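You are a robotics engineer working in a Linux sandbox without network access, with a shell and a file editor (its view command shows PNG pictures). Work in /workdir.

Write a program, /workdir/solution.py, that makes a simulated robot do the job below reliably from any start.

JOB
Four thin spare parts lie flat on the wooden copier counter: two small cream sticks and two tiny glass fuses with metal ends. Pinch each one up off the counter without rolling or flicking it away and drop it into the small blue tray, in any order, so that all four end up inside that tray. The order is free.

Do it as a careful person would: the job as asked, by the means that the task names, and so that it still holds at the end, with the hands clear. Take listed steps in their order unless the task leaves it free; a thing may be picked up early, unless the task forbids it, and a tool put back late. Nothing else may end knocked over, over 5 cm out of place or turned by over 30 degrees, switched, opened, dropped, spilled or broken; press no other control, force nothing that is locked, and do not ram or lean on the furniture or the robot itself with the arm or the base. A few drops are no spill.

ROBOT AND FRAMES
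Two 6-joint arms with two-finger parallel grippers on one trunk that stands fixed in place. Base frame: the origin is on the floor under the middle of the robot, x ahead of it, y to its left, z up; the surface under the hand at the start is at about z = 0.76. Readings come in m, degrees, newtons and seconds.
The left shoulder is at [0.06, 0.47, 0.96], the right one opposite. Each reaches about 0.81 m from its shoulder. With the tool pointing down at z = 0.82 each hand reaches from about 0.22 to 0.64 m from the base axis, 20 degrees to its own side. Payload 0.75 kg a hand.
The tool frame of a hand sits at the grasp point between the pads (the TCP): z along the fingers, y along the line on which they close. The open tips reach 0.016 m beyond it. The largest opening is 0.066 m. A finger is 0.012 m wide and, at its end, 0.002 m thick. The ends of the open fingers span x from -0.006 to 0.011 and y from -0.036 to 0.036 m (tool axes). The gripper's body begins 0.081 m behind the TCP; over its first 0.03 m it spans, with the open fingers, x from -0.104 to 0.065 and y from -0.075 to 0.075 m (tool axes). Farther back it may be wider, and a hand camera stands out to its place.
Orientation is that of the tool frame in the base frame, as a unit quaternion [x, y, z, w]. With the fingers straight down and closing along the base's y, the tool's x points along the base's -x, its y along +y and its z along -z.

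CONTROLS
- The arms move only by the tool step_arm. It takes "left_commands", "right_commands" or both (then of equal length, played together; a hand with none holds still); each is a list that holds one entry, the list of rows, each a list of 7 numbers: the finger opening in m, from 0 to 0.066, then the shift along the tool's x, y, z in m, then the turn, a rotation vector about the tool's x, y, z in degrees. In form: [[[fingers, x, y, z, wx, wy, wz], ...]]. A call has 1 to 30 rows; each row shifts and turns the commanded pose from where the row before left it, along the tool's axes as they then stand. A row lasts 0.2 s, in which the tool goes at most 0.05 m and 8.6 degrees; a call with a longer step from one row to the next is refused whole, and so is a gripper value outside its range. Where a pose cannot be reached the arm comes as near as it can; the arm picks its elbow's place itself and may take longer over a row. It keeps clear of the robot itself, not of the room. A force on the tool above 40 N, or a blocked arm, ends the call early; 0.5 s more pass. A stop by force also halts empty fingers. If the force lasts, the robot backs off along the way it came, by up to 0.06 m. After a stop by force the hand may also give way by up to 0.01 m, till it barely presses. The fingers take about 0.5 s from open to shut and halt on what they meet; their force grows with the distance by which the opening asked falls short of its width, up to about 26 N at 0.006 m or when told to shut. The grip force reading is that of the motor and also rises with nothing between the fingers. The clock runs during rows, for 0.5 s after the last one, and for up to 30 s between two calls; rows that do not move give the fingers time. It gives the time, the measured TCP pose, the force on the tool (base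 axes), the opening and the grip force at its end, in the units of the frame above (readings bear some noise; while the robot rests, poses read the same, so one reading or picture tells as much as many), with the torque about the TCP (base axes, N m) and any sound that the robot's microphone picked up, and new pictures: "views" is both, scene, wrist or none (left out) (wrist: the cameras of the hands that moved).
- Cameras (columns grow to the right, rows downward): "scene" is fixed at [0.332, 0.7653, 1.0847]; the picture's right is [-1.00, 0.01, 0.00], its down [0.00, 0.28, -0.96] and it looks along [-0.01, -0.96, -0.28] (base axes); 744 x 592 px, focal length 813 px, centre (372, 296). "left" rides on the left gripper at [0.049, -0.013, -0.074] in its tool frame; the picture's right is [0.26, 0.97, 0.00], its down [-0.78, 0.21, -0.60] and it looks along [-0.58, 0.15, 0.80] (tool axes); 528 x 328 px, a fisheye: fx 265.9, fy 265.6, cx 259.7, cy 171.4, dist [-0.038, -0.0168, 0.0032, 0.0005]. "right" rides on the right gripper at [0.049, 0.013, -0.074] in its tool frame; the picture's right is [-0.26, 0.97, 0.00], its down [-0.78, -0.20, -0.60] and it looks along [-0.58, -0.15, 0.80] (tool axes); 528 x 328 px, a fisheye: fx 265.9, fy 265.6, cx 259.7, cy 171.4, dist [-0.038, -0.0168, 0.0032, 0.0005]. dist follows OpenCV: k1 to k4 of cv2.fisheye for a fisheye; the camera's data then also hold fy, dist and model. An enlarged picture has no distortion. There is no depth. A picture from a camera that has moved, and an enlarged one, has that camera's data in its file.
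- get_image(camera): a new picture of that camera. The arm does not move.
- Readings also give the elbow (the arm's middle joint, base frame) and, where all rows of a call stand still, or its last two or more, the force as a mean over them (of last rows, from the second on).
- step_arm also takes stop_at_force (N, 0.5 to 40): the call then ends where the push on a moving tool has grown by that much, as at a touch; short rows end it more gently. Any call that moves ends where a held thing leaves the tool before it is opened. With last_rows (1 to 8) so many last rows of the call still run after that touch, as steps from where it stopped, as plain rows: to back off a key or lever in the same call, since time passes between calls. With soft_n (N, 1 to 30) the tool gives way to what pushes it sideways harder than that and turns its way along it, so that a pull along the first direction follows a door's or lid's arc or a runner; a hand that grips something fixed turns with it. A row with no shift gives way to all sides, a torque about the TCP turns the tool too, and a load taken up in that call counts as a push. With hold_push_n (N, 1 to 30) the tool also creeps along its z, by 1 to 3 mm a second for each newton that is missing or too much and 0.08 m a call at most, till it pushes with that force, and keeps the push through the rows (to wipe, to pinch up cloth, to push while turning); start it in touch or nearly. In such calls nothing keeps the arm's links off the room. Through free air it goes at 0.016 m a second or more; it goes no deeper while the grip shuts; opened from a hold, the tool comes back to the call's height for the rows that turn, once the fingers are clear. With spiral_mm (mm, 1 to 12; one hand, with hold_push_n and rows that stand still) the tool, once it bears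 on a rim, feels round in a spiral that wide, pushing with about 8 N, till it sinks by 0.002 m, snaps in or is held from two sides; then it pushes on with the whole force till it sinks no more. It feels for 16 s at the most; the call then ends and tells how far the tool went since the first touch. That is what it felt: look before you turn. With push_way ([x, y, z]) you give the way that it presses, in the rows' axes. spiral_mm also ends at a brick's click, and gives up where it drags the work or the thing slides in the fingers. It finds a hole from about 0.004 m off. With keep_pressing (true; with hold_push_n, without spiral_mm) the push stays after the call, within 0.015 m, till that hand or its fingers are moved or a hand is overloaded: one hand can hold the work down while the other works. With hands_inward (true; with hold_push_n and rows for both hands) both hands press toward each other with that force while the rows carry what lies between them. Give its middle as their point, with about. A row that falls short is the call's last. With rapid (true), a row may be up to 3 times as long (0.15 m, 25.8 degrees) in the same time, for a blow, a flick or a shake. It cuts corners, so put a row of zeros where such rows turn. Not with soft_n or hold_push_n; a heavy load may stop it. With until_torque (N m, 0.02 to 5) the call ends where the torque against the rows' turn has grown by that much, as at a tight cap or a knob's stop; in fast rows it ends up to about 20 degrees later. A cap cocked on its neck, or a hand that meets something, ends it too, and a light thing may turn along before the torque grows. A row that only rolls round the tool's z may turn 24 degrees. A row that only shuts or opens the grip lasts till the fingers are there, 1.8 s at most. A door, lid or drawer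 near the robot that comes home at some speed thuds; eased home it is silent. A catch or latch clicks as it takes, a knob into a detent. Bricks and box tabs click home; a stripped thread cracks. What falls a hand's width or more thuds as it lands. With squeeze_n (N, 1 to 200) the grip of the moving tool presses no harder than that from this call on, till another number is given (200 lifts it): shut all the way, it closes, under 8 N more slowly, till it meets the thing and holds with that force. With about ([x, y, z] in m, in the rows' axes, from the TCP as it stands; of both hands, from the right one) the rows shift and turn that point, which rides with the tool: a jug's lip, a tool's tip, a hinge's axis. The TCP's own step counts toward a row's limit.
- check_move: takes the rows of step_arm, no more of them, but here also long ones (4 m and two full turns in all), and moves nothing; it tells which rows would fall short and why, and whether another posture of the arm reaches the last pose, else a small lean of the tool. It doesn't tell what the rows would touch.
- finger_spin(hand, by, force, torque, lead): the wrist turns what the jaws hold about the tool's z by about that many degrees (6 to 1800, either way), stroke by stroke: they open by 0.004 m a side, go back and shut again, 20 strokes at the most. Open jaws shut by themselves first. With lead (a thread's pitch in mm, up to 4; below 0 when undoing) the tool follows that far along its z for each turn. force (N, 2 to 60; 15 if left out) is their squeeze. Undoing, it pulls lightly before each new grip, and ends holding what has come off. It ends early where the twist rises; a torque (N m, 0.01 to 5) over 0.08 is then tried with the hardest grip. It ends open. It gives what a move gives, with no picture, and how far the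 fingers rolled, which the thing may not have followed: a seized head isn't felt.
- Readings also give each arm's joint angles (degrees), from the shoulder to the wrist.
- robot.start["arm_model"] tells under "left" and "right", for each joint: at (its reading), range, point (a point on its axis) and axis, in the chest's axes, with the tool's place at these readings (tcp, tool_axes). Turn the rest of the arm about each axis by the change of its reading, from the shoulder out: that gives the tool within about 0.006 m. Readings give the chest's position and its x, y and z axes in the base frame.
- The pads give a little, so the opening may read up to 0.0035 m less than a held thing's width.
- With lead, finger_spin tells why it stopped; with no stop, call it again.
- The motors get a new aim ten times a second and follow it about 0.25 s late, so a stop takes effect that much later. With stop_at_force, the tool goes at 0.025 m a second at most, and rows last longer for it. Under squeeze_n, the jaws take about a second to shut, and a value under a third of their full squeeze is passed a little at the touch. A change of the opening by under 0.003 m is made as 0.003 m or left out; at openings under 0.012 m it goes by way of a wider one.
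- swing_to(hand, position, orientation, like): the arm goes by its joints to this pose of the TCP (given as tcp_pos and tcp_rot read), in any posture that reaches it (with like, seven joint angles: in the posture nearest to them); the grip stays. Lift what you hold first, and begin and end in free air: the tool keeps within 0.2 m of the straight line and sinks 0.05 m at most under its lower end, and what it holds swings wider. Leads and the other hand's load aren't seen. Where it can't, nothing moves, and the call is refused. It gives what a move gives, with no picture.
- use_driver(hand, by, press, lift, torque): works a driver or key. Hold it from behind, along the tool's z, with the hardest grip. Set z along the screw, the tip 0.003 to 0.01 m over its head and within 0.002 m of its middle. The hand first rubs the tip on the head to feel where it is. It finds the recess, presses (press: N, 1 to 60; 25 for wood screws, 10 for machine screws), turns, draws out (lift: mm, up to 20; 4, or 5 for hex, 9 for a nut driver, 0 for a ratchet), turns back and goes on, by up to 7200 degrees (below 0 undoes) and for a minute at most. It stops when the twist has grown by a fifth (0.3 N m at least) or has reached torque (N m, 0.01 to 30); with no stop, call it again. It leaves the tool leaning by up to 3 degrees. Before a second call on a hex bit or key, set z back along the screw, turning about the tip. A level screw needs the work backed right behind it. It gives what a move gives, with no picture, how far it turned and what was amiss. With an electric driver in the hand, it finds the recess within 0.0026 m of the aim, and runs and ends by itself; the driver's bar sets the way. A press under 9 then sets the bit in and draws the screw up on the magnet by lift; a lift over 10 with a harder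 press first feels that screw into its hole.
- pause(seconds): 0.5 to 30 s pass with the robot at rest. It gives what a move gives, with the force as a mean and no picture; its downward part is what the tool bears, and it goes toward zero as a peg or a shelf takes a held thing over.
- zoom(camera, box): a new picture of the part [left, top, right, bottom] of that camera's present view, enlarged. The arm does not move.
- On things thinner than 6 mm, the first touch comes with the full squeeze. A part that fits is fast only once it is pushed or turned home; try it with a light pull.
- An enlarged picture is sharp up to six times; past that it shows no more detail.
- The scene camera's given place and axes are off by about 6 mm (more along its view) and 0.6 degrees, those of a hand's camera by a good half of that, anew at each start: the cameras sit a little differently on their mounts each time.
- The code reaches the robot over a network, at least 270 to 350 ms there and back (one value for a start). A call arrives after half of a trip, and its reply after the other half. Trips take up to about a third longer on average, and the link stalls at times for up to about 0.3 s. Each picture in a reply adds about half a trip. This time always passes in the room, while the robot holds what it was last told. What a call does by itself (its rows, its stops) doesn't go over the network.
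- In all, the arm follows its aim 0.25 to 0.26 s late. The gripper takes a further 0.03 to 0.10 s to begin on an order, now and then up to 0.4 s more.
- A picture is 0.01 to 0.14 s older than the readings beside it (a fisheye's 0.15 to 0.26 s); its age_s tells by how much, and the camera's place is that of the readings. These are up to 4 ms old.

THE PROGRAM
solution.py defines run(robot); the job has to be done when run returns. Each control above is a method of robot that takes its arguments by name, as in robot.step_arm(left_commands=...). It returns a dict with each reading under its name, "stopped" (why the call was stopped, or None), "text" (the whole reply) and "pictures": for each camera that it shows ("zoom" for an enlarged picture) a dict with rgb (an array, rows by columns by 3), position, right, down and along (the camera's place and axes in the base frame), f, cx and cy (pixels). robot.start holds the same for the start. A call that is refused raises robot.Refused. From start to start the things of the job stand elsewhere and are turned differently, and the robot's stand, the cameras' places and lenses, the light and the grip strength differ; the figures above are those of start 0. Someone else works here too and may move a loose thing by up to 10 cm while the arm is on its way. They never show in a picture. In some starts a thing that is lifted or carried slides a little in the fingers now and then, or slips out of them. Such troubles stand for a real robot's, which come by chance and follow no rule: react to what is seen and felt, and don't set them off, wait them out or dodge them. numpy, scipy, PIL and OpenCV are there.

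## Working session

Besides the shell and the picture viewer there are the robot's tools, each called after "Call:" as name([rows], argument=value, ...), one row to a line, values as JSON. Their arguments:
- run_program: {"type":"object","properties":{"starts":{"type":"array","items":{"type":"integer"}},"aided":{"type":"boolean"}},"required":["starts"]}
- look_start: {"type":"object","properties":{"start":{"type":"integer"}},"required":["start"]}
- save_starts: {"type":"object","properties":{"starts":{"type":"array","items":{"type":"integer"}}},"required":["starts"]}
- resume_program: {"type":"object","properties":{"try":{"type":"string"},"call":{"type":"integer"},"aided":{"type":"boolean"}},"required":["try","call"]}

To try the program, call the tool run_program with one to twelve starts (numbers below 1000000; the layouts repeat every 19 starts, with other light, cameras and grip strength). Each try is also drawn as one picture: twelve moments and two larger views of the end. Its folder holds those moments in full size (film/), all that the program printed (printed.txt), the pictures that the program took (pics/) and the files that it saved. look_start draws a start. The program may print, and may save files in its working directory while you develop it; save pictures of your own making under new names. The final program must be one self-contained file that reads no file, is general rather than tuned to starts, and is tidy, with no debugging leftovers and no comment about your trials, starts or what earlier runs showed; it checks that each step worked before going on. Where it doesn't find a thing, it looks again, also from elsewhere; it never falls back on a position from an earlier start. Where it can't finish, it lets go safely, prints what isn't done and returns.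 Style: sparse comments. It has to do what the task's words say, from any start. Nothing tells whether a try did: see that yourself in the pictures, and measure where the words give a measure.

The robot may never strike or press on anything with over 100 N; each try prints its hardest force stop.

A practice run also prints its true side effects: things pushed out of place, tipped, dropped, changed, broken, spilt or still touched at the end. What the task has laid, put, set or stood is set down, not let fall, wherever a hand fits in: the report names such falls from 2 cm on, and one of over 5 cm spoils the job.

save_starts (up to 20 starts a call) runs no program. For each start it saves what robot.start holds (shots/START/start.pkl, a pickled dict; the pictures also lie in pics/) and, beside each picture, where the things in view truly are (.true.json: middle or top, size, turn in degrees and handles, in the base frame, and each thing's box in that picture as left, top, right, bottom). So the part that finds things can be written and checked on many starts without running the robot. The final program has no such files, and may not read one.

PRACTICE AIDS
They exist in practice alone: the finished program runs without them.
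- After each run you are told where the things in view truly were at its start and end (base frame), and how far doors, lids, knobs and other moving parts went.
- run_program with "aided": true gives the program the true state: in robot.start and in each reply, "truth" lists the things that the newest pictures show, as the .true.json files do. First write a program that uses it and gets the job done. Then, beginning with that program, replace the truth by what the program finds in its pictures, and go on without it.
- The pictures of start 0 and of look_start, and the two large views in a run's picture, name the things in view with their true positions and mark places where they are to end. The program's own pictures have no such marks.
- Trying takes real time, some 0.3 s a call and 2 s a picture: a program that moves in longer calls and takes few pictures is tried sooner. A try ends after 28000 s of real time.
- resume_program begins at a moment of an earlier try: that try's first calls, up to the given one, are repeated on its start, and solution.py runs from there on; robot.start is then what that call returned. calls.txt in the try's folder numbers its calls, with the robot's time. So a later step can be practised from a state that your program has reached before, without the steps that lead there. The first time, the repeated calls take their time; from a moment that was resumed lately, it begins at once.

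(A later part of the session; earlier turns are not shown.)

View /workdir/pics/sheet1.png

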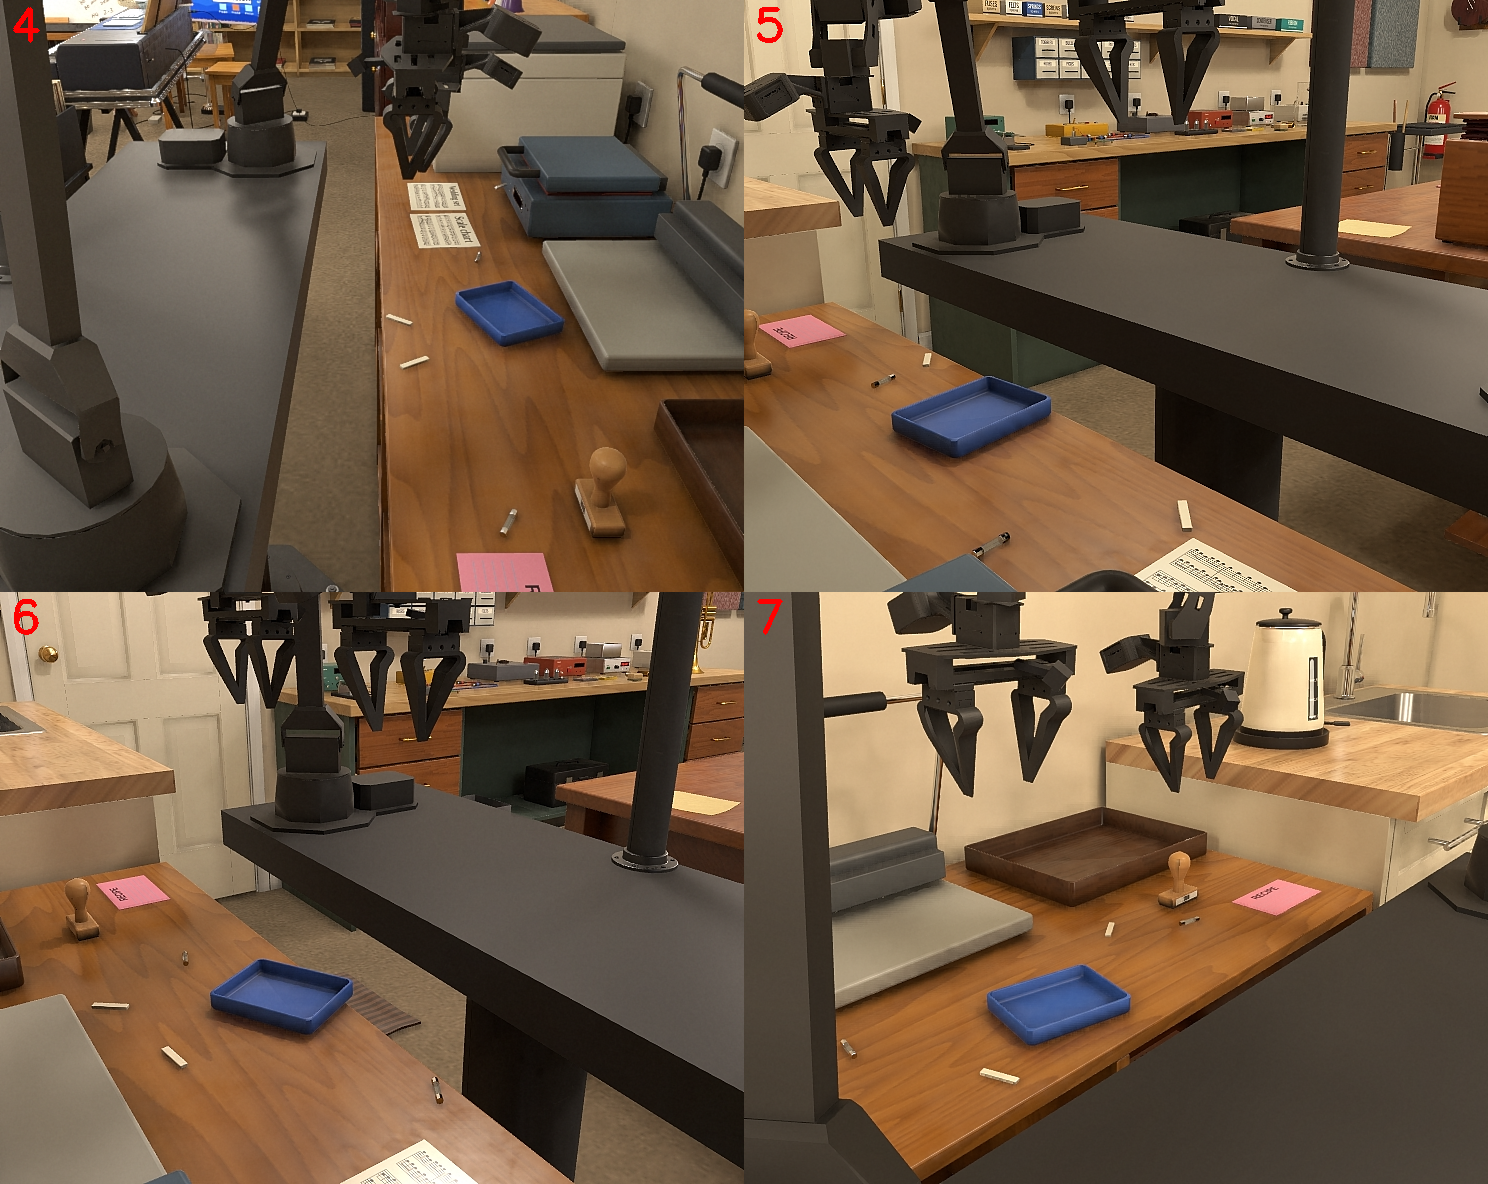

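View /workdir/pics/sheet2.png

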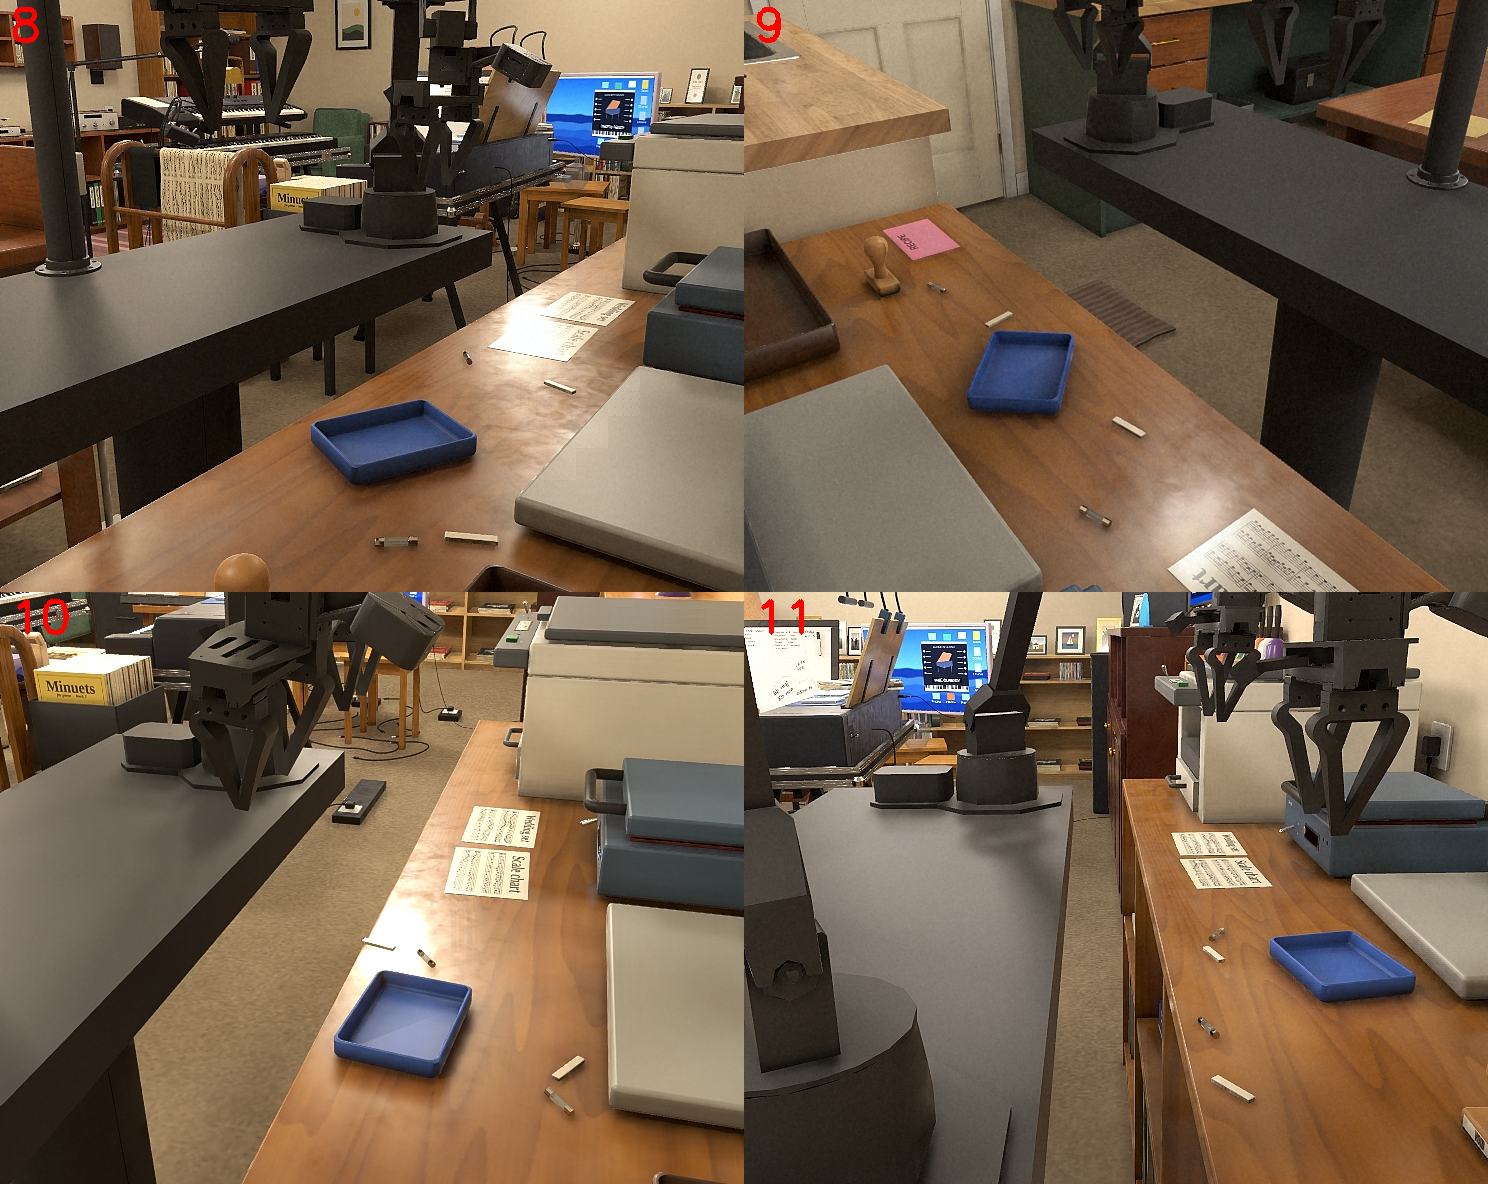

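View /workdir/pics/sheet3.png

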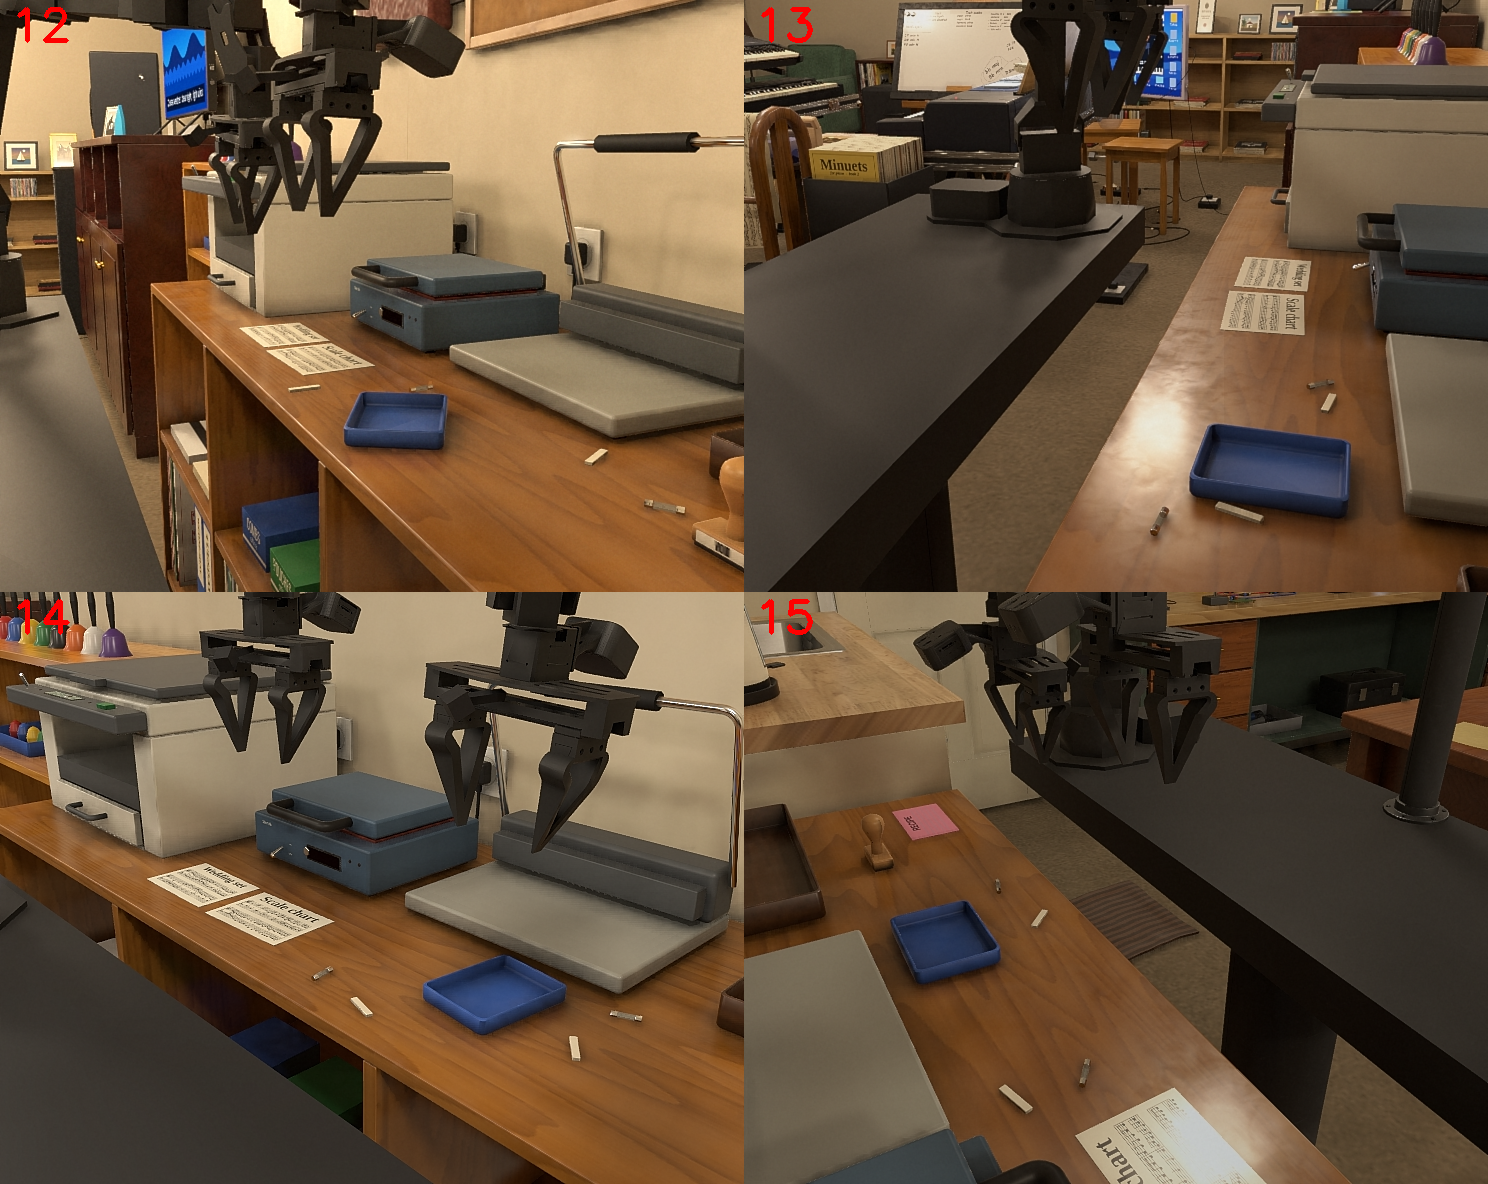

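View /workdir/pics/sheet4.png

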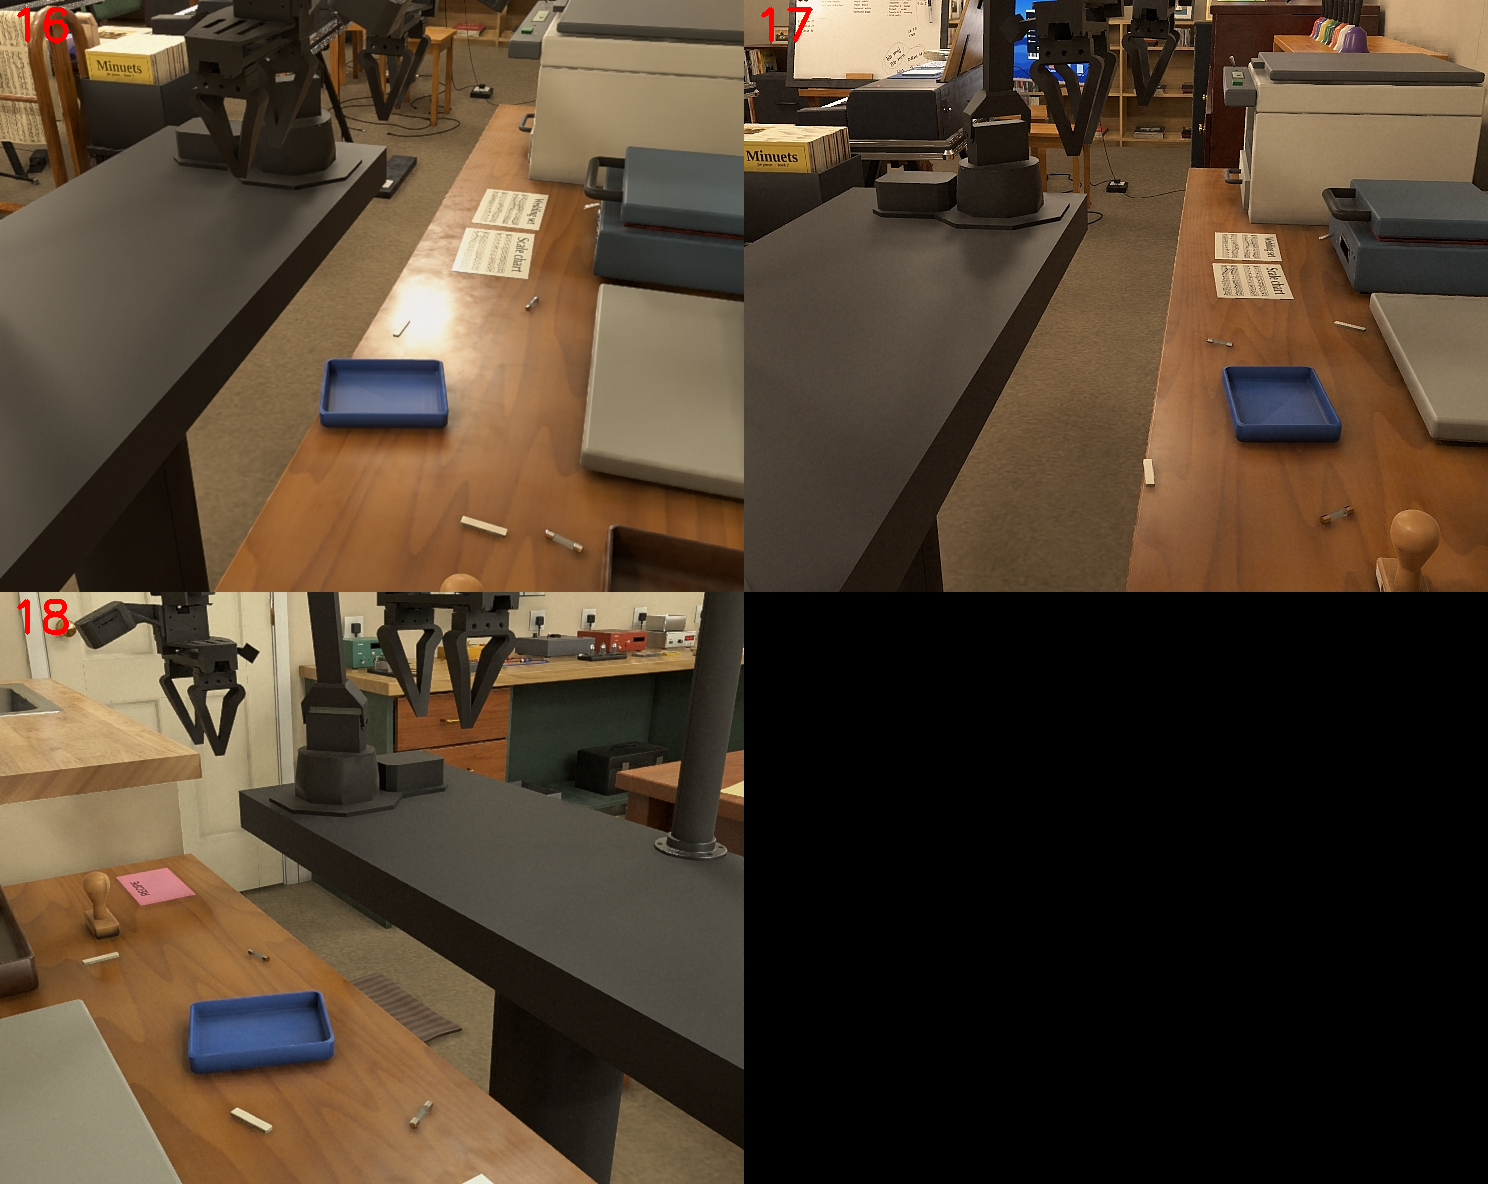

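```bash
cd /workdir; python3 -c "
import pickle,json,numpy as np,cv2
rows=[]
for s in [1,4,8,10]:
    d=pickle.load(open(f'shots/{s}/start.pkl','rb'))
    rows.append(np.hstack([d['pictures'][c]['rgb'][:,:,::-1] for c in ['left','right']]))
cv2.imwrite('pics/wr.png',np.vstack(rows))
"
```

```text
(no output)
```

View /workdir/pics/wr.png

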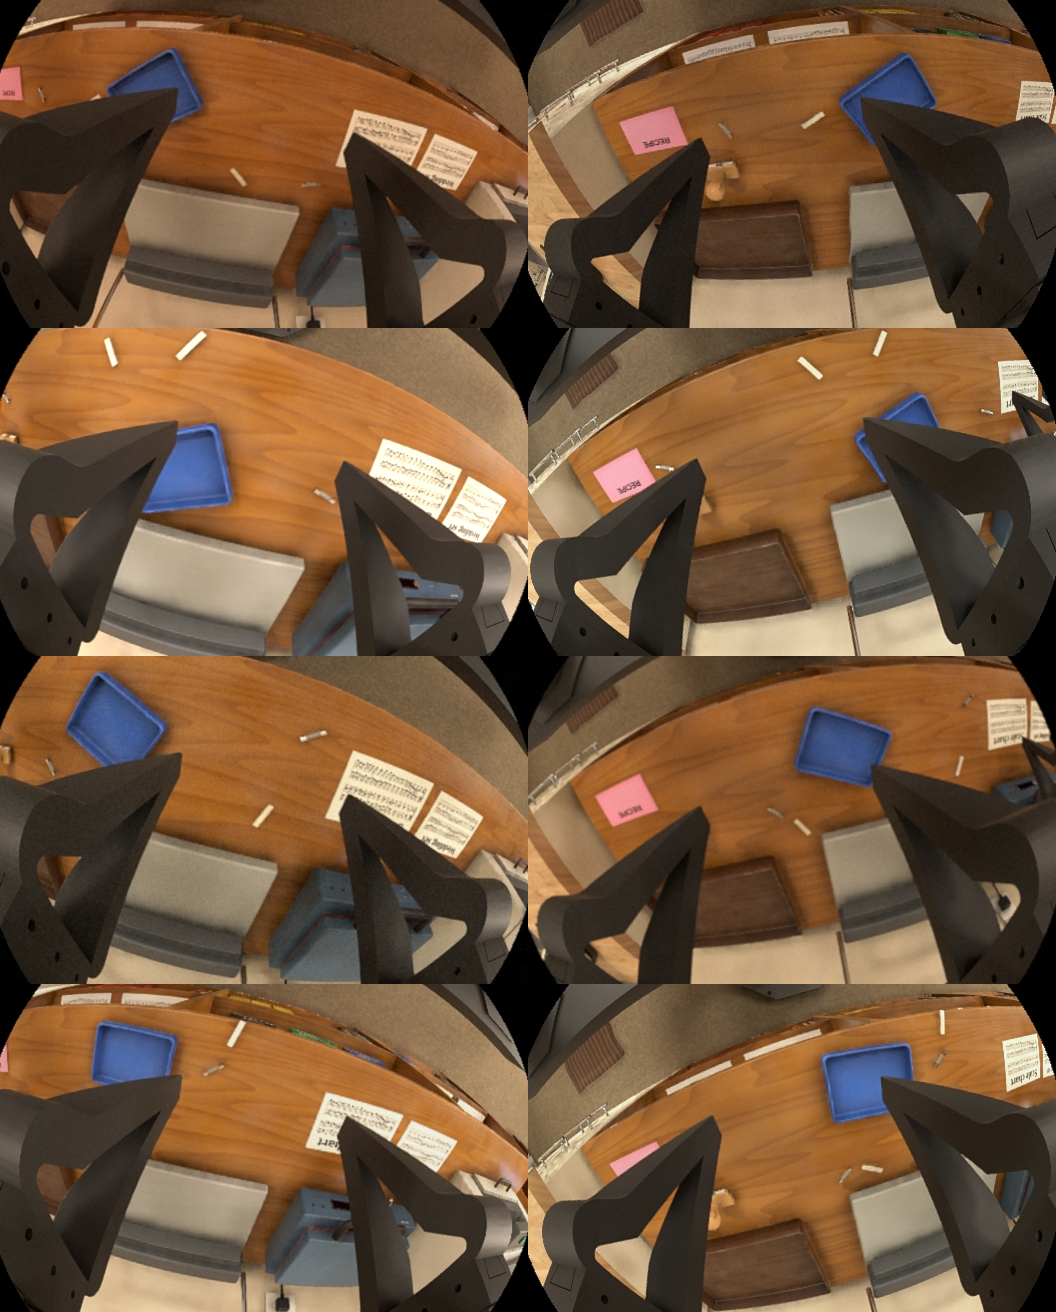

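```bash
mkdir -p /workdir/dev; cd /workdir; cat > solution.py <<'EOF'
import pickle
import numpy as np
from scipy.spatial.transform import Rotation as Rot
np.set_printoptions(precision=4, suppress=True, linewidth=200)
LOG=[]
def down(yaw):
    return Rot.from_euler('z',yaw,degrees=True)*Rot.from_quat([0,1,0,0])
class Arm:
    def __init__(s,robot,side):
        s.r=robot; s.side=side; s.take(robot.start); s.cp=s.p.copy(); s.cR=s.R; s.g=0.066
    def take(s,o):
        s.o=o; s.p=np.array(o[s.side+'_tcp_pos']); s.R=Rot.from_quat(o[s.side+'_tcp_rot']); s.F=np.array(o[s.side+'_force'])
    def go(s,p,R=None,g=None,step=0.03,hold=1,tag='',**kw):
        R=s.cR if R is None else R; g=s.g if g is None else g; s.g=g
        p=np.array(p,float); d=p-s.cp; rv=(s.cR.inv()*R).as_rotvec()
        n=max(1,int(np.ceil(max(np.linalg.norm(d)/step,np.degrees(np.linalg.norm(rv))/8))))
        rows=[]; cR=s.cR
        for i in range(n):
            rows.append([g,*cR.inv().apply(d/n),*np.degrees(rv/n)]); cR=cR*Rot.from_rotvec(rv/n)
        rows+= [[g,0,0,0,0,0,0]]*hold
        o=s.r.step_arm(**{s.side+'_commands':[[list(map(float,r)) for r in rows]]},**kw)
        s.cp=p; s.cR=R; s.take(o)
        LOG.append((tag,s.side,p,R.as_quat(),o))
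        print(tag,'t',o['t'],'cmd',p,'err mm',(s.p-p)*1000,'rot',np.degrees((s.R*R.inv()).as_rotvec()).round(2),'F',s.F,'w',o[s.side+'_grip_width'],o[s.side+'_gripper_force'],o['stopped'])
        return o
def run(robot):
    a=Arm(robot,'left')
    for i in range(2): o=a.go(a.cp,tag='zero')
    print(o['text'])
    o=robot.zoom(camera='scene',box=[220,0,420,180]); LOG.append(('zoom',None,None,None,o))
    print({k:(v if k!='rgb' else v.shape) for k,v in o['pictures']['zoom'].items()}, o.keys())
    P=np.array([0.53,0.192,0.0]); R=down(154-90)
    o=a.go(P+[0,0,0.90],R,g=0.022,tag='hover',views='both')
    print(o['text'])
    a.go(a.cp,tag='zero')
    o=a.go(P+[0,0,0.83],tag='low',views='wrist')
    o=robot.zoom(camera='left',box=[180,30,340,190]); LOG.append(('zoom',None,None,None,o))
    print({k:(v if k!='rgb' else v.shape) for k,v in o['pictures']['zoom'].items()})
    for k in range(6): a.go(a.cp+[0,0.001,0],tag='y+1')
    for k in range(10): a.go(a.cp+[0,-0.001,0],tag='y-1')
    for k in range(4): a.go(a.cp+[0,0.001,0],tag='y+1')
    for k in range(6): a.go(a.cp+[0.001,0,0],tag='x+1')
    for k in range(10): a.go(a.cp+[-0.001,0,0],tag='x-1')
    for k in range(4): a.go(a.cp+[0.001,0,0],tag='x+1')
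    o=a.go(P+[0,0,0.805],tag='low',views='both')
    for k in range(14):
        o=a.go(a.cp+[0,0,-0.003],tag='dn',hold=2,views='wrist' if k%2 else 'none')
        if a.F[2]>20: break
    o=robot.zoom(camera='scene',box=[50,400,190,520]); LOG.append(('zoom',None,None,None,o))
    a.go(a.cp,g=0.0,hold=6,tag='shut',squeeze_n=10,views='wrist')
    a.go(a.cp+[0,0,0.06],step=0.01,tag='lift',views='both')
    o=robot.zoom(camera='left',box=[180,30,340,190]); LOG.append(('zoom',None,None,None,o))
    pickle.dump(LOG,open('log.pkl','wb'))
EOF
```

```text
(no output)
```

Call:
run_program(starts=[0], aided=true)

```text
start 0: the program ran to its end; ended at 94 s after 66 calls; force stops 0; side effects: pin part is still touched; picture: runs/002_start0/film.png
truly, at the start (base frame, m): bridge saddle middle [0.53, 0.192, 0.762], turned 154.0 degrees; label dish top [0.415, 0.057, 0.764], turned 11.0 degrees; bridge saddle middle [0.48, -0.275, 0.762], turned -46.0 degrees; glass fuse middle [0.371, 0.22, 0.763], turned 166.0 degrees; glass fuse middle [0.413, -0.113, 0.763], turned 40.0 degrees; label dish middle [0.415, 0.057, 0.77], turned 11.0 degrees; card in a pouch middle [0.45, 0.35, 0.761], turned -87.0 degrees; rubber stamp middle [0.53, -0.32, 0.799], turned -90.0 degrees; card in a pouch middle [0.45, 0.52, 0.761], turned -90.0 degrees; index card middle [0.43, -0.43, 0.761], turned -90.0 degrees; comb punch lever middle [0.779, 0.07, 1.026], turned to -0.0 degrees (shut 0.0, open 60.0)
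truly, at the end (base frame, m): bridge saddle middle [0.523, 0.196, 0.79], turned 151.0 degrees; label dish top [0.415, 0.057, 0.764], turned 11.0 degrees; bridge saddle middle [0.48, -0.275, 0.762], turned -46.0 degrees; glass fuse middle [0.371, 0.22, 0.763], turned 166.0 degrees; glass fuse middle [0.413, -0.113, 0.763], turned 40.0 degrees; card in a pouch middle [0.45, 0.35, 0.761], turned -87.0 degrees; label dish middle [0.415, 0.057, 0.77], turned 11.0 degrees; comb punch middle [0.73, 0.07, 0.81], turned -90.0 degrees; pouch press middle [0.709, 0.44, 0.81], turned -90.0 degrees; pouch press power switch middle [0.575, 0.5, 0.787], turned to -0.0 degrees (shut 0.0, open 46.0); pouch press lid middle [0.706, 0.44, 0.855], turned to -0.0 degrees (shut 0.0, open 85.0); card in a pouch middle [0.45, 0.52, 0.761], turned -90.0 degrees; comb punch lever middle [0.779, 0.07, 1.026], turned to -0.0 degrees (shut 0.0, open 60.0); supplies box middle [0.475, 0.139, 0.45], turned -93.0 degrees; supplies box middle [0.474, 0.301, 0.45], turned -90.0 degrees; rubber stamp middle [0.53, -0.32, 0.799], turned -90.0 degrees
truly, parts that move: comb punch lever turns from 0 (shut) to 60 (open) degrees: -0 at the start, -0 to -0 on the way, -0 at the end; pouch press lid turns from 0 (shut) to 85 (open) degrees: -0 at the start, -0 to -0 on the way, -0 at the end; pouch press power switch turns from 0 (shut) to 46 (open) degrees: -0 at the start, -0 to -0 on the way, -0 at the end

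x+1 t 56.6 cmd [0.527 0.192 0.83 ] err mm [ -2.2   2.  -11.8] rot [0.55 1.29 0.11] F [15.7 -8.6 -3.1] w 0.0222 0.0 None
x+1 t 57.8 cmd [0.528 0.192 0.83 ] err mm [ -3.3   2.1 -11.5] rot [0.55 1.29 0.11] F [-8.2  5.1 -3.9] w 0.0222 0.0 None
x+1 t 59.1 cmd [0.529 0.192 0.83 ] err mm [-3.2  1.7 -9.4] rot [0.41 1.07 0.11] F [-11.4   6.9  -4.4] w 0.0222 0.1 None
x+1 t 60.4 cmd [0.53  0.192 0.83 ] err mm [-3.7  1.5 -8.7] rot [0.41 1.07 0.11] F [-12.7   7.3  -3.6] w 0.0222 0.0 None
low t 61.6 cmd [0.53  0.192 0.805] err mm [ 1.6 -1.4  6.5] rot [-0.39 -0.24  0.11] F [0.2 0.2 5.2] w 0.0222 0.0 None
dn t 63.4 cmd [0.53  0.192 0.802] err mm [ 2.  -2.   6.6] rot [-0.42 -0.4   0.11] F [ 3.6 -2.7  4.7] w 0.0222 0.0 None
dn t 64.9 cmd [0.53  0.192 0.799] err mm [ 2.  -1.8  6.2] rot [-0.39 -0.24  0.11] F [ 2.4 -2.2  4.2] w 0.0222 0.1 None
dn t 66.6 cmd [0.53  0.192 0.796] err mm [ 2.2 -2.   6.2] rot [-0.42 -0.4   0.11] F [ 1.2 -0.4  4.9] w 0.0222 0.0 None
dn t 68.0 cmd [0.53  0.192 0.793] err mm [ 2.4 -1.9  6.5] rot [-0.39 -0.24  0.11] F [0.9 0.3 5.1] w 0.0222 0.2 None
dn t 69.7 cmd [0.53  0.192 0.79 ] err mm [ 2.4 -1.9  5.8] rot [-0.42 -0.4   0.11] F [ 5.6 -3.1  4.2] w 0.0222 0.1 None
dn t 71.2 cmd [0.53  0.192 0.787] err mm [ 2.3 -1.8  7.2] rot [-0.42 -0.4   0.11] F [ 4.  -2.2  4.7] w 0.0222 0.1 None
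dn t 72.8 cmd [0.53  0.192 0.784] err mm [ 1.7 -1.4  6.3] rot [-0.29 -0.18  0.11] F [-2.2  1.9  4.3] w 0.0222 0.0 None
dn t 74.5 cmd [0.53  0.192 0.781] err mm [ 1.9 -1.8  6.4] rot [-0.33 -0.34  0.11] F [ 5.7 -3.   4.8] w 0.0222 0.0 None
dn t 76.2 cmd [0.53  0.192 0.778] err mm [ 1.6 -1.6  6.1] rot [-0.29 -0.18  0.11] F [0.7 0.7 5. ] w 0.0222 0.0 None
dn t 77.6 cmd [0.53  0.192 0.775] err mm [ 1.8 -1.5  6.9] rot [-0.39 -0.24  0.11] F [-1.7  1.1  3.8] w 0.0222 0.0 None
dn t 79.2 cmd [0.53  0.192 0.772] err mm [ 1.8 -1.6  6.3] rot [-0.29 -0.18  0.17] F [-1.9  1.3  4.8] w 0.0222 0.1 None
dn t 80.7 cmd [0.53  0.192 0.769] err mm [ 1.5 -1.7  7.1] rot [-0.39 -0.24  0.11] F [-0.1 -0.2  4.2] w 0.0222 0.1 None
dn t 82.4 cmd [0.53  0.192 0.766] err mm [ 1.8 -1.8  9.4] rot [-0.42 -0.4   0.11] F [ 9.3 -6.  10.2] w 0.0228 1.6 None
dn t 83.8 cmd [0.53  0.192 0.763] err mm [ 2.  -1.9 12.4] rot [-0.42 -0.4   0.11] F [ 0.3  0.4 13. ] w 0.0232 2.0 None
shut t 90.8 cmd [0.53  0.192 0.763] err mm [ 1.1 -1.5 12.3] rot [-0.29 -0.18  0.27] F [-3.5  2.6 14.2] w 0.0075 7.9 None
lift t 93.3 cmd [0.53  0.192 0.823] err mm [ -6.6   2.8 -19.9] rot [1.08 2.16 0.17] F [ 1.1 -1.2 -7.8] w 0.0075 7.9 None
```

```bash
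cd /workdir; ls runs/002_start0 runs/002_start0/pics; head -110 runs/002_start0/printed.txt
```

```text
runs/002_start0:
calls.txt
film
film.png
log.pkl
pics
printed.txt
solution.py

runs/002_start0/pics:
000_left.json
000_left.png
000_right.json
000_right.png
000_scene.json
000_scene.png
003_zoom.json
003_zoom.png
004_left.json
004_left.png
004_scene.json
004_scene.png
006_left.json
006_left.png
007_zoom.json
007_zoom.png
058_left.json
058_left.png
058_scene.json
058_scene.png
060_left.json
060_left.png
062_left.json
062_left.png
065_left.json
065_left.png
067_left.json
067_left.png
070_left.json
070_left.png
072_left.json
072_left.png
075_left.json
075_left.png
076_zoom.json
076_zoom.png
077_left.json
077_left.png
079_left.json
079_left.png
079_scene.json
079_scene.png
080_zoom.json
080_zoom.png
zero t 1.1 cmd [0.3682 0.1984 1.0265] err mm [ 0.2 -0.1 -0.1] rot [0. 0. 0.] F [ 4.9 -5.   3.4] w 0.066 0.1 None
zero t 2.4 cmd [0.3682 0.1984 1.0265] err mm [ 0.2 -0.1 -0.2] rot [0. 0. 0.] F [ 3.5 -3.7  3.7] w 0.066 0.1 None
t: 2.4
left_tcp_pos: [0.3684, 0.1983, 1.0263]
left_tcp_rot: [0.001, 1.0, 0.004, -0.004]
left_force: [3.5, -3.7, 3.7]
left_mean force: [4.38, -4.52, 3.28]
left_wrist_torque: [0.21, 0.18, 0.01]
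left_grip_width: 0.066
left_gripper_force: 0.1
left_joint angles: [41.4, 10.6, 0.0, 82.8, 0.0, 87.3, 41.3]
left_elbow: [0.1451, 0.395, 1.2439]
right_tcp_pos: [0.3226, -0.1454, 1.0569]
right_tcp_rot: [-0.001, 1.0, -0.003, -0.004]
right_force: [-2.9, -3.1, -2.7]
right_mean force: [-3.37, -3.07, -3.05]
right_wrist_torque: [0.12, -0.19, 0.01]
right_grip_width: 0.066
right_gripper_force: 0.0
right_joint angles: [51.0, 11.8, 0.0, 75.3, 0.2, 93.5, 50.8]
right_elbow: [0.1348, -0.3769, 1.2411]
left joints allow a turn about the tool's z of: [210.0, -130.0]
chest position: [-0.0001, 0.0001, 0.9599]
chest axes: [[1.0, 0.0, 0.0], [0.0, 1.0, 0.0], [0.0, 0.0, 1.0]]
{'position': array([0.332 , 0.7653, 1.0847]), 'right': array([-0.9999,  0.0117,  0.    ]), 'down': array([ 0.0033,  0.2784, -0.9605]), 'along': array([-0.0112, -0.9604, -0.2784]), 'f': 2674.7, 'cx': 543.0, 'cy': 973.5, 'age_s': 0.091, 'rgb': (592, 744, 3)} dict_keys(['stopped', 'text', '3.29 times; it has an f, cx and cy of its own', 'truth', 'pictures'])
hover t 5.8 cmd [0.53  0.192 0.9  ] err mm [-2.3 -1.   2.4] rot [-0.1  -0.06 -0.4 ] F [-24.6  13.5  -4.1] w 0.0222 0.1 None
t: 5.8
left_tcp_pos: [0.5277, 0.191, 0.9024]
left_tcp_rot: [-0.527, 0.85, -0.001, 0.0]
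left_force: [-24.6, 13.5, -4.1]
left_wrist_torque: [-0.25, -0.25, 0.01]
left_grip_width: 0.0222
left_gripper_force: 0.1
left_joint angles: [30.8, 42.5, 0.0, 54.9, 0.1, 82.5, 94.3]
left_elbow: [0.2719, 0.344, 1.141]
right_tcp_pos: [0.3228, -0.1454, 1.0571]
right_tcp_rot: [-0.001, 1.0, -0.003, -0.004]
right_force: [-1.8, -1.9, -0.5]
right_wrist_torque: [0.08, -0.19, -0.04]
right_grip_width: 0.066
right_gripper_force: 0.1
right_joint angles: [50.9, 11.8, 0.0, 75.2, 0.2, 93.5, 50.8]
right_elbow: [0.136, -0.3769, 1.2411]
left joints allow a turn about the tool's z of: [270.0, -80.0]
chest position: [-0.0001, 0.0001, 0.9599]
chest axes: [[1.0, 0.0, 0.0], [0.0, 1.0, 0.0], [0.0, 0.0, 1.0]]
zero t 7.4 cmd [0.53  0.192 0.9  ] err mm [-2.  -1.   2.7] rot [-0.1  -0.06 -0.4 ] F [-21.   11.9  -3.1] w 0.0222 0.1 None
low t 9.1 cmd [0.53  0.192 0.83 ] err mm [ 1.6 -2.3  9.1] rot [-0.36 -0.5  -0.24] F [ 4.2 -3.7  6.7] w 0.0222 0.1 None
{'position': array([0.5216, 0.1415, 0.9124]), 'right': array([-0.9803,  0.1974, -0.0097]), 'down': array([0.1534, 0.7906, 0.5929]), 'along': array([ 0.1246,  0.5798, -0.8052]), 'f': 748.0, 'cx': 262.7, 'cy': 470.2, 'age_s': 0.246, 'rgb': (528, 528, 3)}
y+1 t 11.0 cmd [0.53  0.193 0.83 ] err mm [ 0.6 -2.1  6.8] rot [-0.23 -0.28 -0.24] F [ 0.6 -1.4  4.1] w 0.0222 0.0 None
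y+1 t 12.3 cmd [0.53  0.194 0.83 ] err mm [ 0.7 -3.   6.4] rot [-0.23 -0.28 -0.09] F [ 5.3 -5.3  3.7] w 0.0222 0.1 None
y+1 t 13.6 cmd [0.53  0.195 0.83 ] err mm [ 0.5 -2.7  4.8] rot [-0.19 -0.12  0.01] F [ 6.7 -4.9  4.8] w 0.0222 0.0 None
y+1 t 14.9 cmd [0.53  0.196 0.83 ] err mm [ 0.7 -2.4  4.5] rot [-0.19 -0.12  0.11] F [ 5.3 -3.1  3.8] w 0.0222 0.1 None
y+1 t 16.1 cmd [0.53  0.197 0.83 ] err mm [ 1.3 -2.3  3.5] rot [-0.1  -0.06  0.11] F [ 7.9 -5.8  4.4] w 0.0222 0.1 None
y+1 t 17.4 cmd [0.53  0.198 0.83 ] err mm [ 1.1 -2.7  2.5] rot [-0.1  -0.06  0.11] F [ 5.9 -3.9  3.6] w 0.0222 0.1 None
y-1 t 18.6 cmd [0.53  0.197 0.83 ] err mm [ 1.1 -1.6  2.3] rot [-0.06  0.1   0.11] F [ 8.3 -4.7  3.3] w 0.0222 0.1 None
y-1 t 19.9 cmd [0.53  0.196 0.83 ] err mm [ 0.9 -0.5  2.1] rot [-0.06  0.1   0.11] F [-7.1  4.4  1.2] w 0.0222 0.1 None
y-1 t 21.1 cmd [0.53  0.195 0.83 ] err mm [0.9 0.5 2. ] rot [-0.06  0.1   0.11] F [-5.7  3.2  1.1] w 0.0222 0.0 None
y-1 t 22.4 cmd [0.53  0.194 0.83 ] err mm [0.9 1.5 1.9] rot [-0.06  0.1   0.11] F [-11.    6.8   0.1] w 0.0222 0.0 None
y-1 t 23.7 cmd [0.53  0.193 0.83 ] err mm [0.8 2.3 2. ] rot [-0.06  0.1   0.11] F [-17.5  10.8   0.9] w 0.0222 0.2 None
y-1 t 24.9 cmd [0.53  0.192 0.83 ] err mm [0.4 2.3 2.3] rot [-0.06  0.1   0.01] F [-20.7  13.5   0. ] w 0.0222 0.1 None
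y-1 t 26.2 cmd [0.53  0.191 0.83 ] err mm [0.  1.8 2.6] rot [-0.06  0.1   0.01] F [-20.9  12.7   0.3] w 0.0222 0.1 None
y-1 t 27.5 cmd [0.53 0.19 0.83] err mm [0.2 1.9 2.7] rot [-0.06  0.1   0.11] F [-21.6  13.1  -0.6] w 0.0222 0.0 None
y-1 t 28.7 cmd [0.53  0.189 0.83 ] err mm [0.  1.5 2.2] rot [-0.06  0.1   0.11] F [-21.1  13.2   0.7] w 0.0222 0.0 None
y-1 t 30.0 cmd [0.53  0.188 0.83 ] err mm [0.6 1.5 2.3] rot [-0.06  0.1   0.11] F [-21.4  13.9  -0.1] w 0.0222 0.1 None
y+1 t 31.3 cmd [0.53  0.189 0.83 ] err mm [0.7 0.4 2.3] rot [-0.06  0.1   0.11] F [ 2.7 -1.4  3.2] w 0.0222 0.1 None
y+1 t 32.5 cmd [0.53 0.19 0.83] err mm [ 0.5 -0.6  2. ] rot [-0.06  0.1   0.11] F [ 2.2 -0.7  3.3] w 0.0222 0.1 None
y+1 t 33.8 cmd [0.53  0.191 0.83 ] err mm [ 0.6 -1.2  1.8] rot [-0.06  0.1   0.11] F [ 5.5 -3.5  2. ] w 0.0222 0.1 None
y+1 t 35.1 cmd [0.53  0.192 0.83 ] err mm [ 0.5 -1.7  1.7] rot [-0.06  0.1   0.11] F [ 8.6 -5.7  2.8] w 0.0222 0.1 None
x+1 t 36.3 cmd [0.531 0.192 0.83 ] err mm [-0.6 -1.6  1.4] rot [-0.06  0.1   0.11] F [-8.5  5.   0.9] w 0.0222 0.2 None
x+1 t 37.6 cmd [0.532 0.192 0.83 ] err mm [-1.2 -1.2  1.5] rot [-0.06  0.1   0.11] F [-20.6  11.4  -0.2] w 0.0222 0.0 None
x+1 t 38.8 cmd [0.533 0.192 0.83 ] err mm [-1.2 -1.8  2.7] rot [-0.16  0.04  0.11] F [-22.5  11.9   0.4] w 0.0222 0.1 None
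x+1 t 40.1 cmd [0.534 0.192 0.83 ] err mm [-1.3 -1.4  3.1] rot [-0.16  0.04  0.11] F [-21.4  12.1   0.7] w 0.0222 0.1 None
x+1 t 41.4 cmd [0.535 0.192 0.83 ] err mm [-1.6 -1.4  2.8] rot [-0.16  0.04  0.11] F [-23.3  13.2   0.9] w 0.0222 0.1 None
x+1 t 42.6 cmd [0.536 0.192 0.83 ] err mm [-2.  -1.3  2.1] rot [-0.25 -0.02  0.11] F [-22.2  13.    0.7] w 0.0222 0.0 None
x-1 t 43.9 cmd [0.535 0.192 0.83 ] err mm [-0.8 -1.3  2.2] rot [-0.25 -0.02  0.11] F [-16.8   9.4   0.5] w 0.0222 0.0 None
x-1 t 45.2 cmd [0.534 0.192 0.83 ] err mm [ 0.3 -1.3  2.2] rot [-0.25 -0.02  0.11] F [-4.4  2.6  1.5] w 0.0222 0.1 None
x-1 t 46.4 cmd [0.533 0.192 0.83 ] err mm [ 1.2 -1.2  1.9] rot [-0.25 -0.02  0.11] F [ 9.5 -4.8  3.3] w 0.0222 0.1 None
x-1 t 47.7 cmd [0.532 0.192 0.83 ] err mm [ 1.  -0.3 -0.2] rot [-0.02  0.25  0.11] F [11.1 -5.5  2.9] w 0.0222 0.0 None
x-1 t 49.0 cmd [0.531 0.192 0.83 ] err mm [ 0.5  0.4 -2.4] rot [0.11 0.47 0.11] F [12.8 -8.   2.1] w 0.0222 0.0 None
x-1 t 50.2 cmd [0.53  0.192 0.83 ] err mm [ 0.2  1.  -4.8] rot [0.24 0.69 0.11] F [16.  -9.2  0.9] w 0.0222 0.0 None
x-1 t 51.5 cmd [0.529 0.192 0.83 ] err mm [-0.1  0.7 -6.4] rot [0.34 0.75 0.11] F [13.  -6.9 -0.3] w 0.0222 0.1 None
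x-1 t 52.8 cmd [0.528 0.192 0.83 ] err mm [ 0.7  0.5 -6.4] rot [0.34 0.75 0.11] F [14.6 -8.2  0.3] w 0.0222 0.0 None
x-1 t 54.0 cmd [0.527 0.192 0.83 ] err mm [ -1.4   2.  -10.9] rot [0.45 1.23 0.11] F [20.8 -9.6 -2. ] w 0.0222 0.0 None
x-1 t 55.3 cmd [0.526 0.192 0.83 ] err mm [ -1.    2.  -11.8] rot [0.55 1.29 0.11] F [ 19.9 -11.6  -2.1] w 0.0222 0.0 None
x+1 t 56.6 cmd [0.527 0.192 0.83 ] err mm [ -2.2   2.  -11.8] rot [0.55 1.29 0.11] F [15.7 -8.6 -3.1] w 0.0222 0.0 None
x+1 t 57.8 cmd [0.528 0.192 0.83 ] err mm [ -3.3   2.1 -11.5] rot [0.55 1.29 0.11] F [-8.2  5.1 -3.9] w 0.0222 0.0 None
x+1 t 59.1 cmd [0.529 0.192 0.83 ] err mm [-3.2  1.7 -9.4] rot [0.41 1.07 0.11] F [-11.4   6.9  -4.4] w 0.0222 0.1 None
x+1 t 60.4 cmd [0.53  0.192 0.83 ] err mm [-3.7  1.5 -8.7] rot [0.41 1.07 0.11] F [-12.7   7.3  -3.6] w 0.0222 0.0 None
low t 61.6 cmd [0.53  0.192 0.805] err mm [ 1.6 -1.4  6.5] rot [-0.39 -0.24  0.11] F [0.2 0.2 5.2] w 0.0222 0.0 None
dn t 63.4 cmd [0.53  0.192 0.802] err mm [ 2.  -2.   6.6] rot [-0.42 -0.4   0.11] F [ 3.6 -2.7  4.7] w 0.0222 0.0 None
dn t 64.9 cmd [0.53  0.192 0.799] err mm [ 2.  -1.8  6.2] rot [-0.39 -0.24  0.11] F [ 2.4 -2.2  4.2] w 0.0222 0.1 None
dn t 66.6 cmd [0.53  0.192 0.796] err mm [ 2.2 -2.   6.2] rot [-0.42 -0.4   0.11] F [ 1.2 -0.4  4.9] w 0.0222 0.0 None
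dn t 68.0 cmd [0.53  0.192 0.793] err mm [ 2.4 -1.9  6.5] rot [-0.39 -0.24  0.11] F [0.9 0.3 5.1] w 0.0222 0.2 None
dn t 69.7 cmd [0.53  0.192 0.79 ] err mm [ 2.4 -1.9  5.8] rot [-0.42 -0.4   0.11] F [ 5.6 -3.1  4.2] w 0.0222 0.1 None
dn t 71.2 cmd [0.53  0.192 0.787] err mm [ 2.3 -1.8  7.2] rot [-0.42 -0.4   0.11] F [ 4.  -2.2  4.7] w 0.0222 0.1 None
dn t 72.8 cmd [0.53  0.192 0.784] err mm [ 1.7 -1.4  6.3] rot [-0.29 -0.18  0.11] F [-2.2  1.9  4.3] w 0.0222 0.0 None
dn t 74.5 cmd [0.53  0.192 0.781] err mm [ 1.9 -1.8  6.4] rot [-0.33 -0.34  0.11] F [ 5.7 -3.   4.8] w 0.0222 0.0 None
dn t 76.2 cmd [0.53  0.192 0.778] err mm [ 1.6 -1.6  6.1] rot [-0.29 -0.18  0.11] F [0.7 0.7 5. ] w 0.0222 0.0 None
dn t 77.6 cmd [0.53  0.192 0.775] err mm [ 1.8 -1.5  6.9] rot [-0.39 -0.24  0.11] F [-1.7  1.1  3.8] w 0.0222 0.0 None
dn t 79.2 cmd [0.53  0.192 0.772] err mm [ 1.8 -1.6  6.3] rot [-0.29 -0.18  0.17] F [-1.9  1.3  4.8] w 0.0222 0.1 None
dn t 80.7 cmd [0.53  0.192 0.769] err mm [ 1.5 -1.7  7.1] rot [-0.39 -0.24  0.11] F [-0.1 -0.2  4.2] w 0.0222 0.1 None
dn t 82.4 cmd [0.53  0.192 0.766] err mm [ 1.8 -1.8  9.4] rot [-0.42 -0.4   0.11] F [ 9.3 -6.  10.2] w 0.0228 1.6 None
dn t 83.8 cmd [0.53  0.192 0.763] err mm [ 2.  -1.9 12.4] rot [-0.42 -0.4   0.11] F [ 0.3  0.4 13. ] w 0.0232 2.0 None
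shut t 90.8 cmd [0.53  0.192 0.763] err mm [ 1.1 -1.5 12.3] rot [-0.29 -0.18  0.27] F [-3.5  2.6 14.2] w 0.0075 7.9 None
lift t 93.3 cmd [0.53  0.192 0.823] err mm [ -6.6   2.8 -19.9] rot [1.08 2.16 0.17] F [ 1.1 -1.2 -7.8] w 0.0075 7.9 None
```

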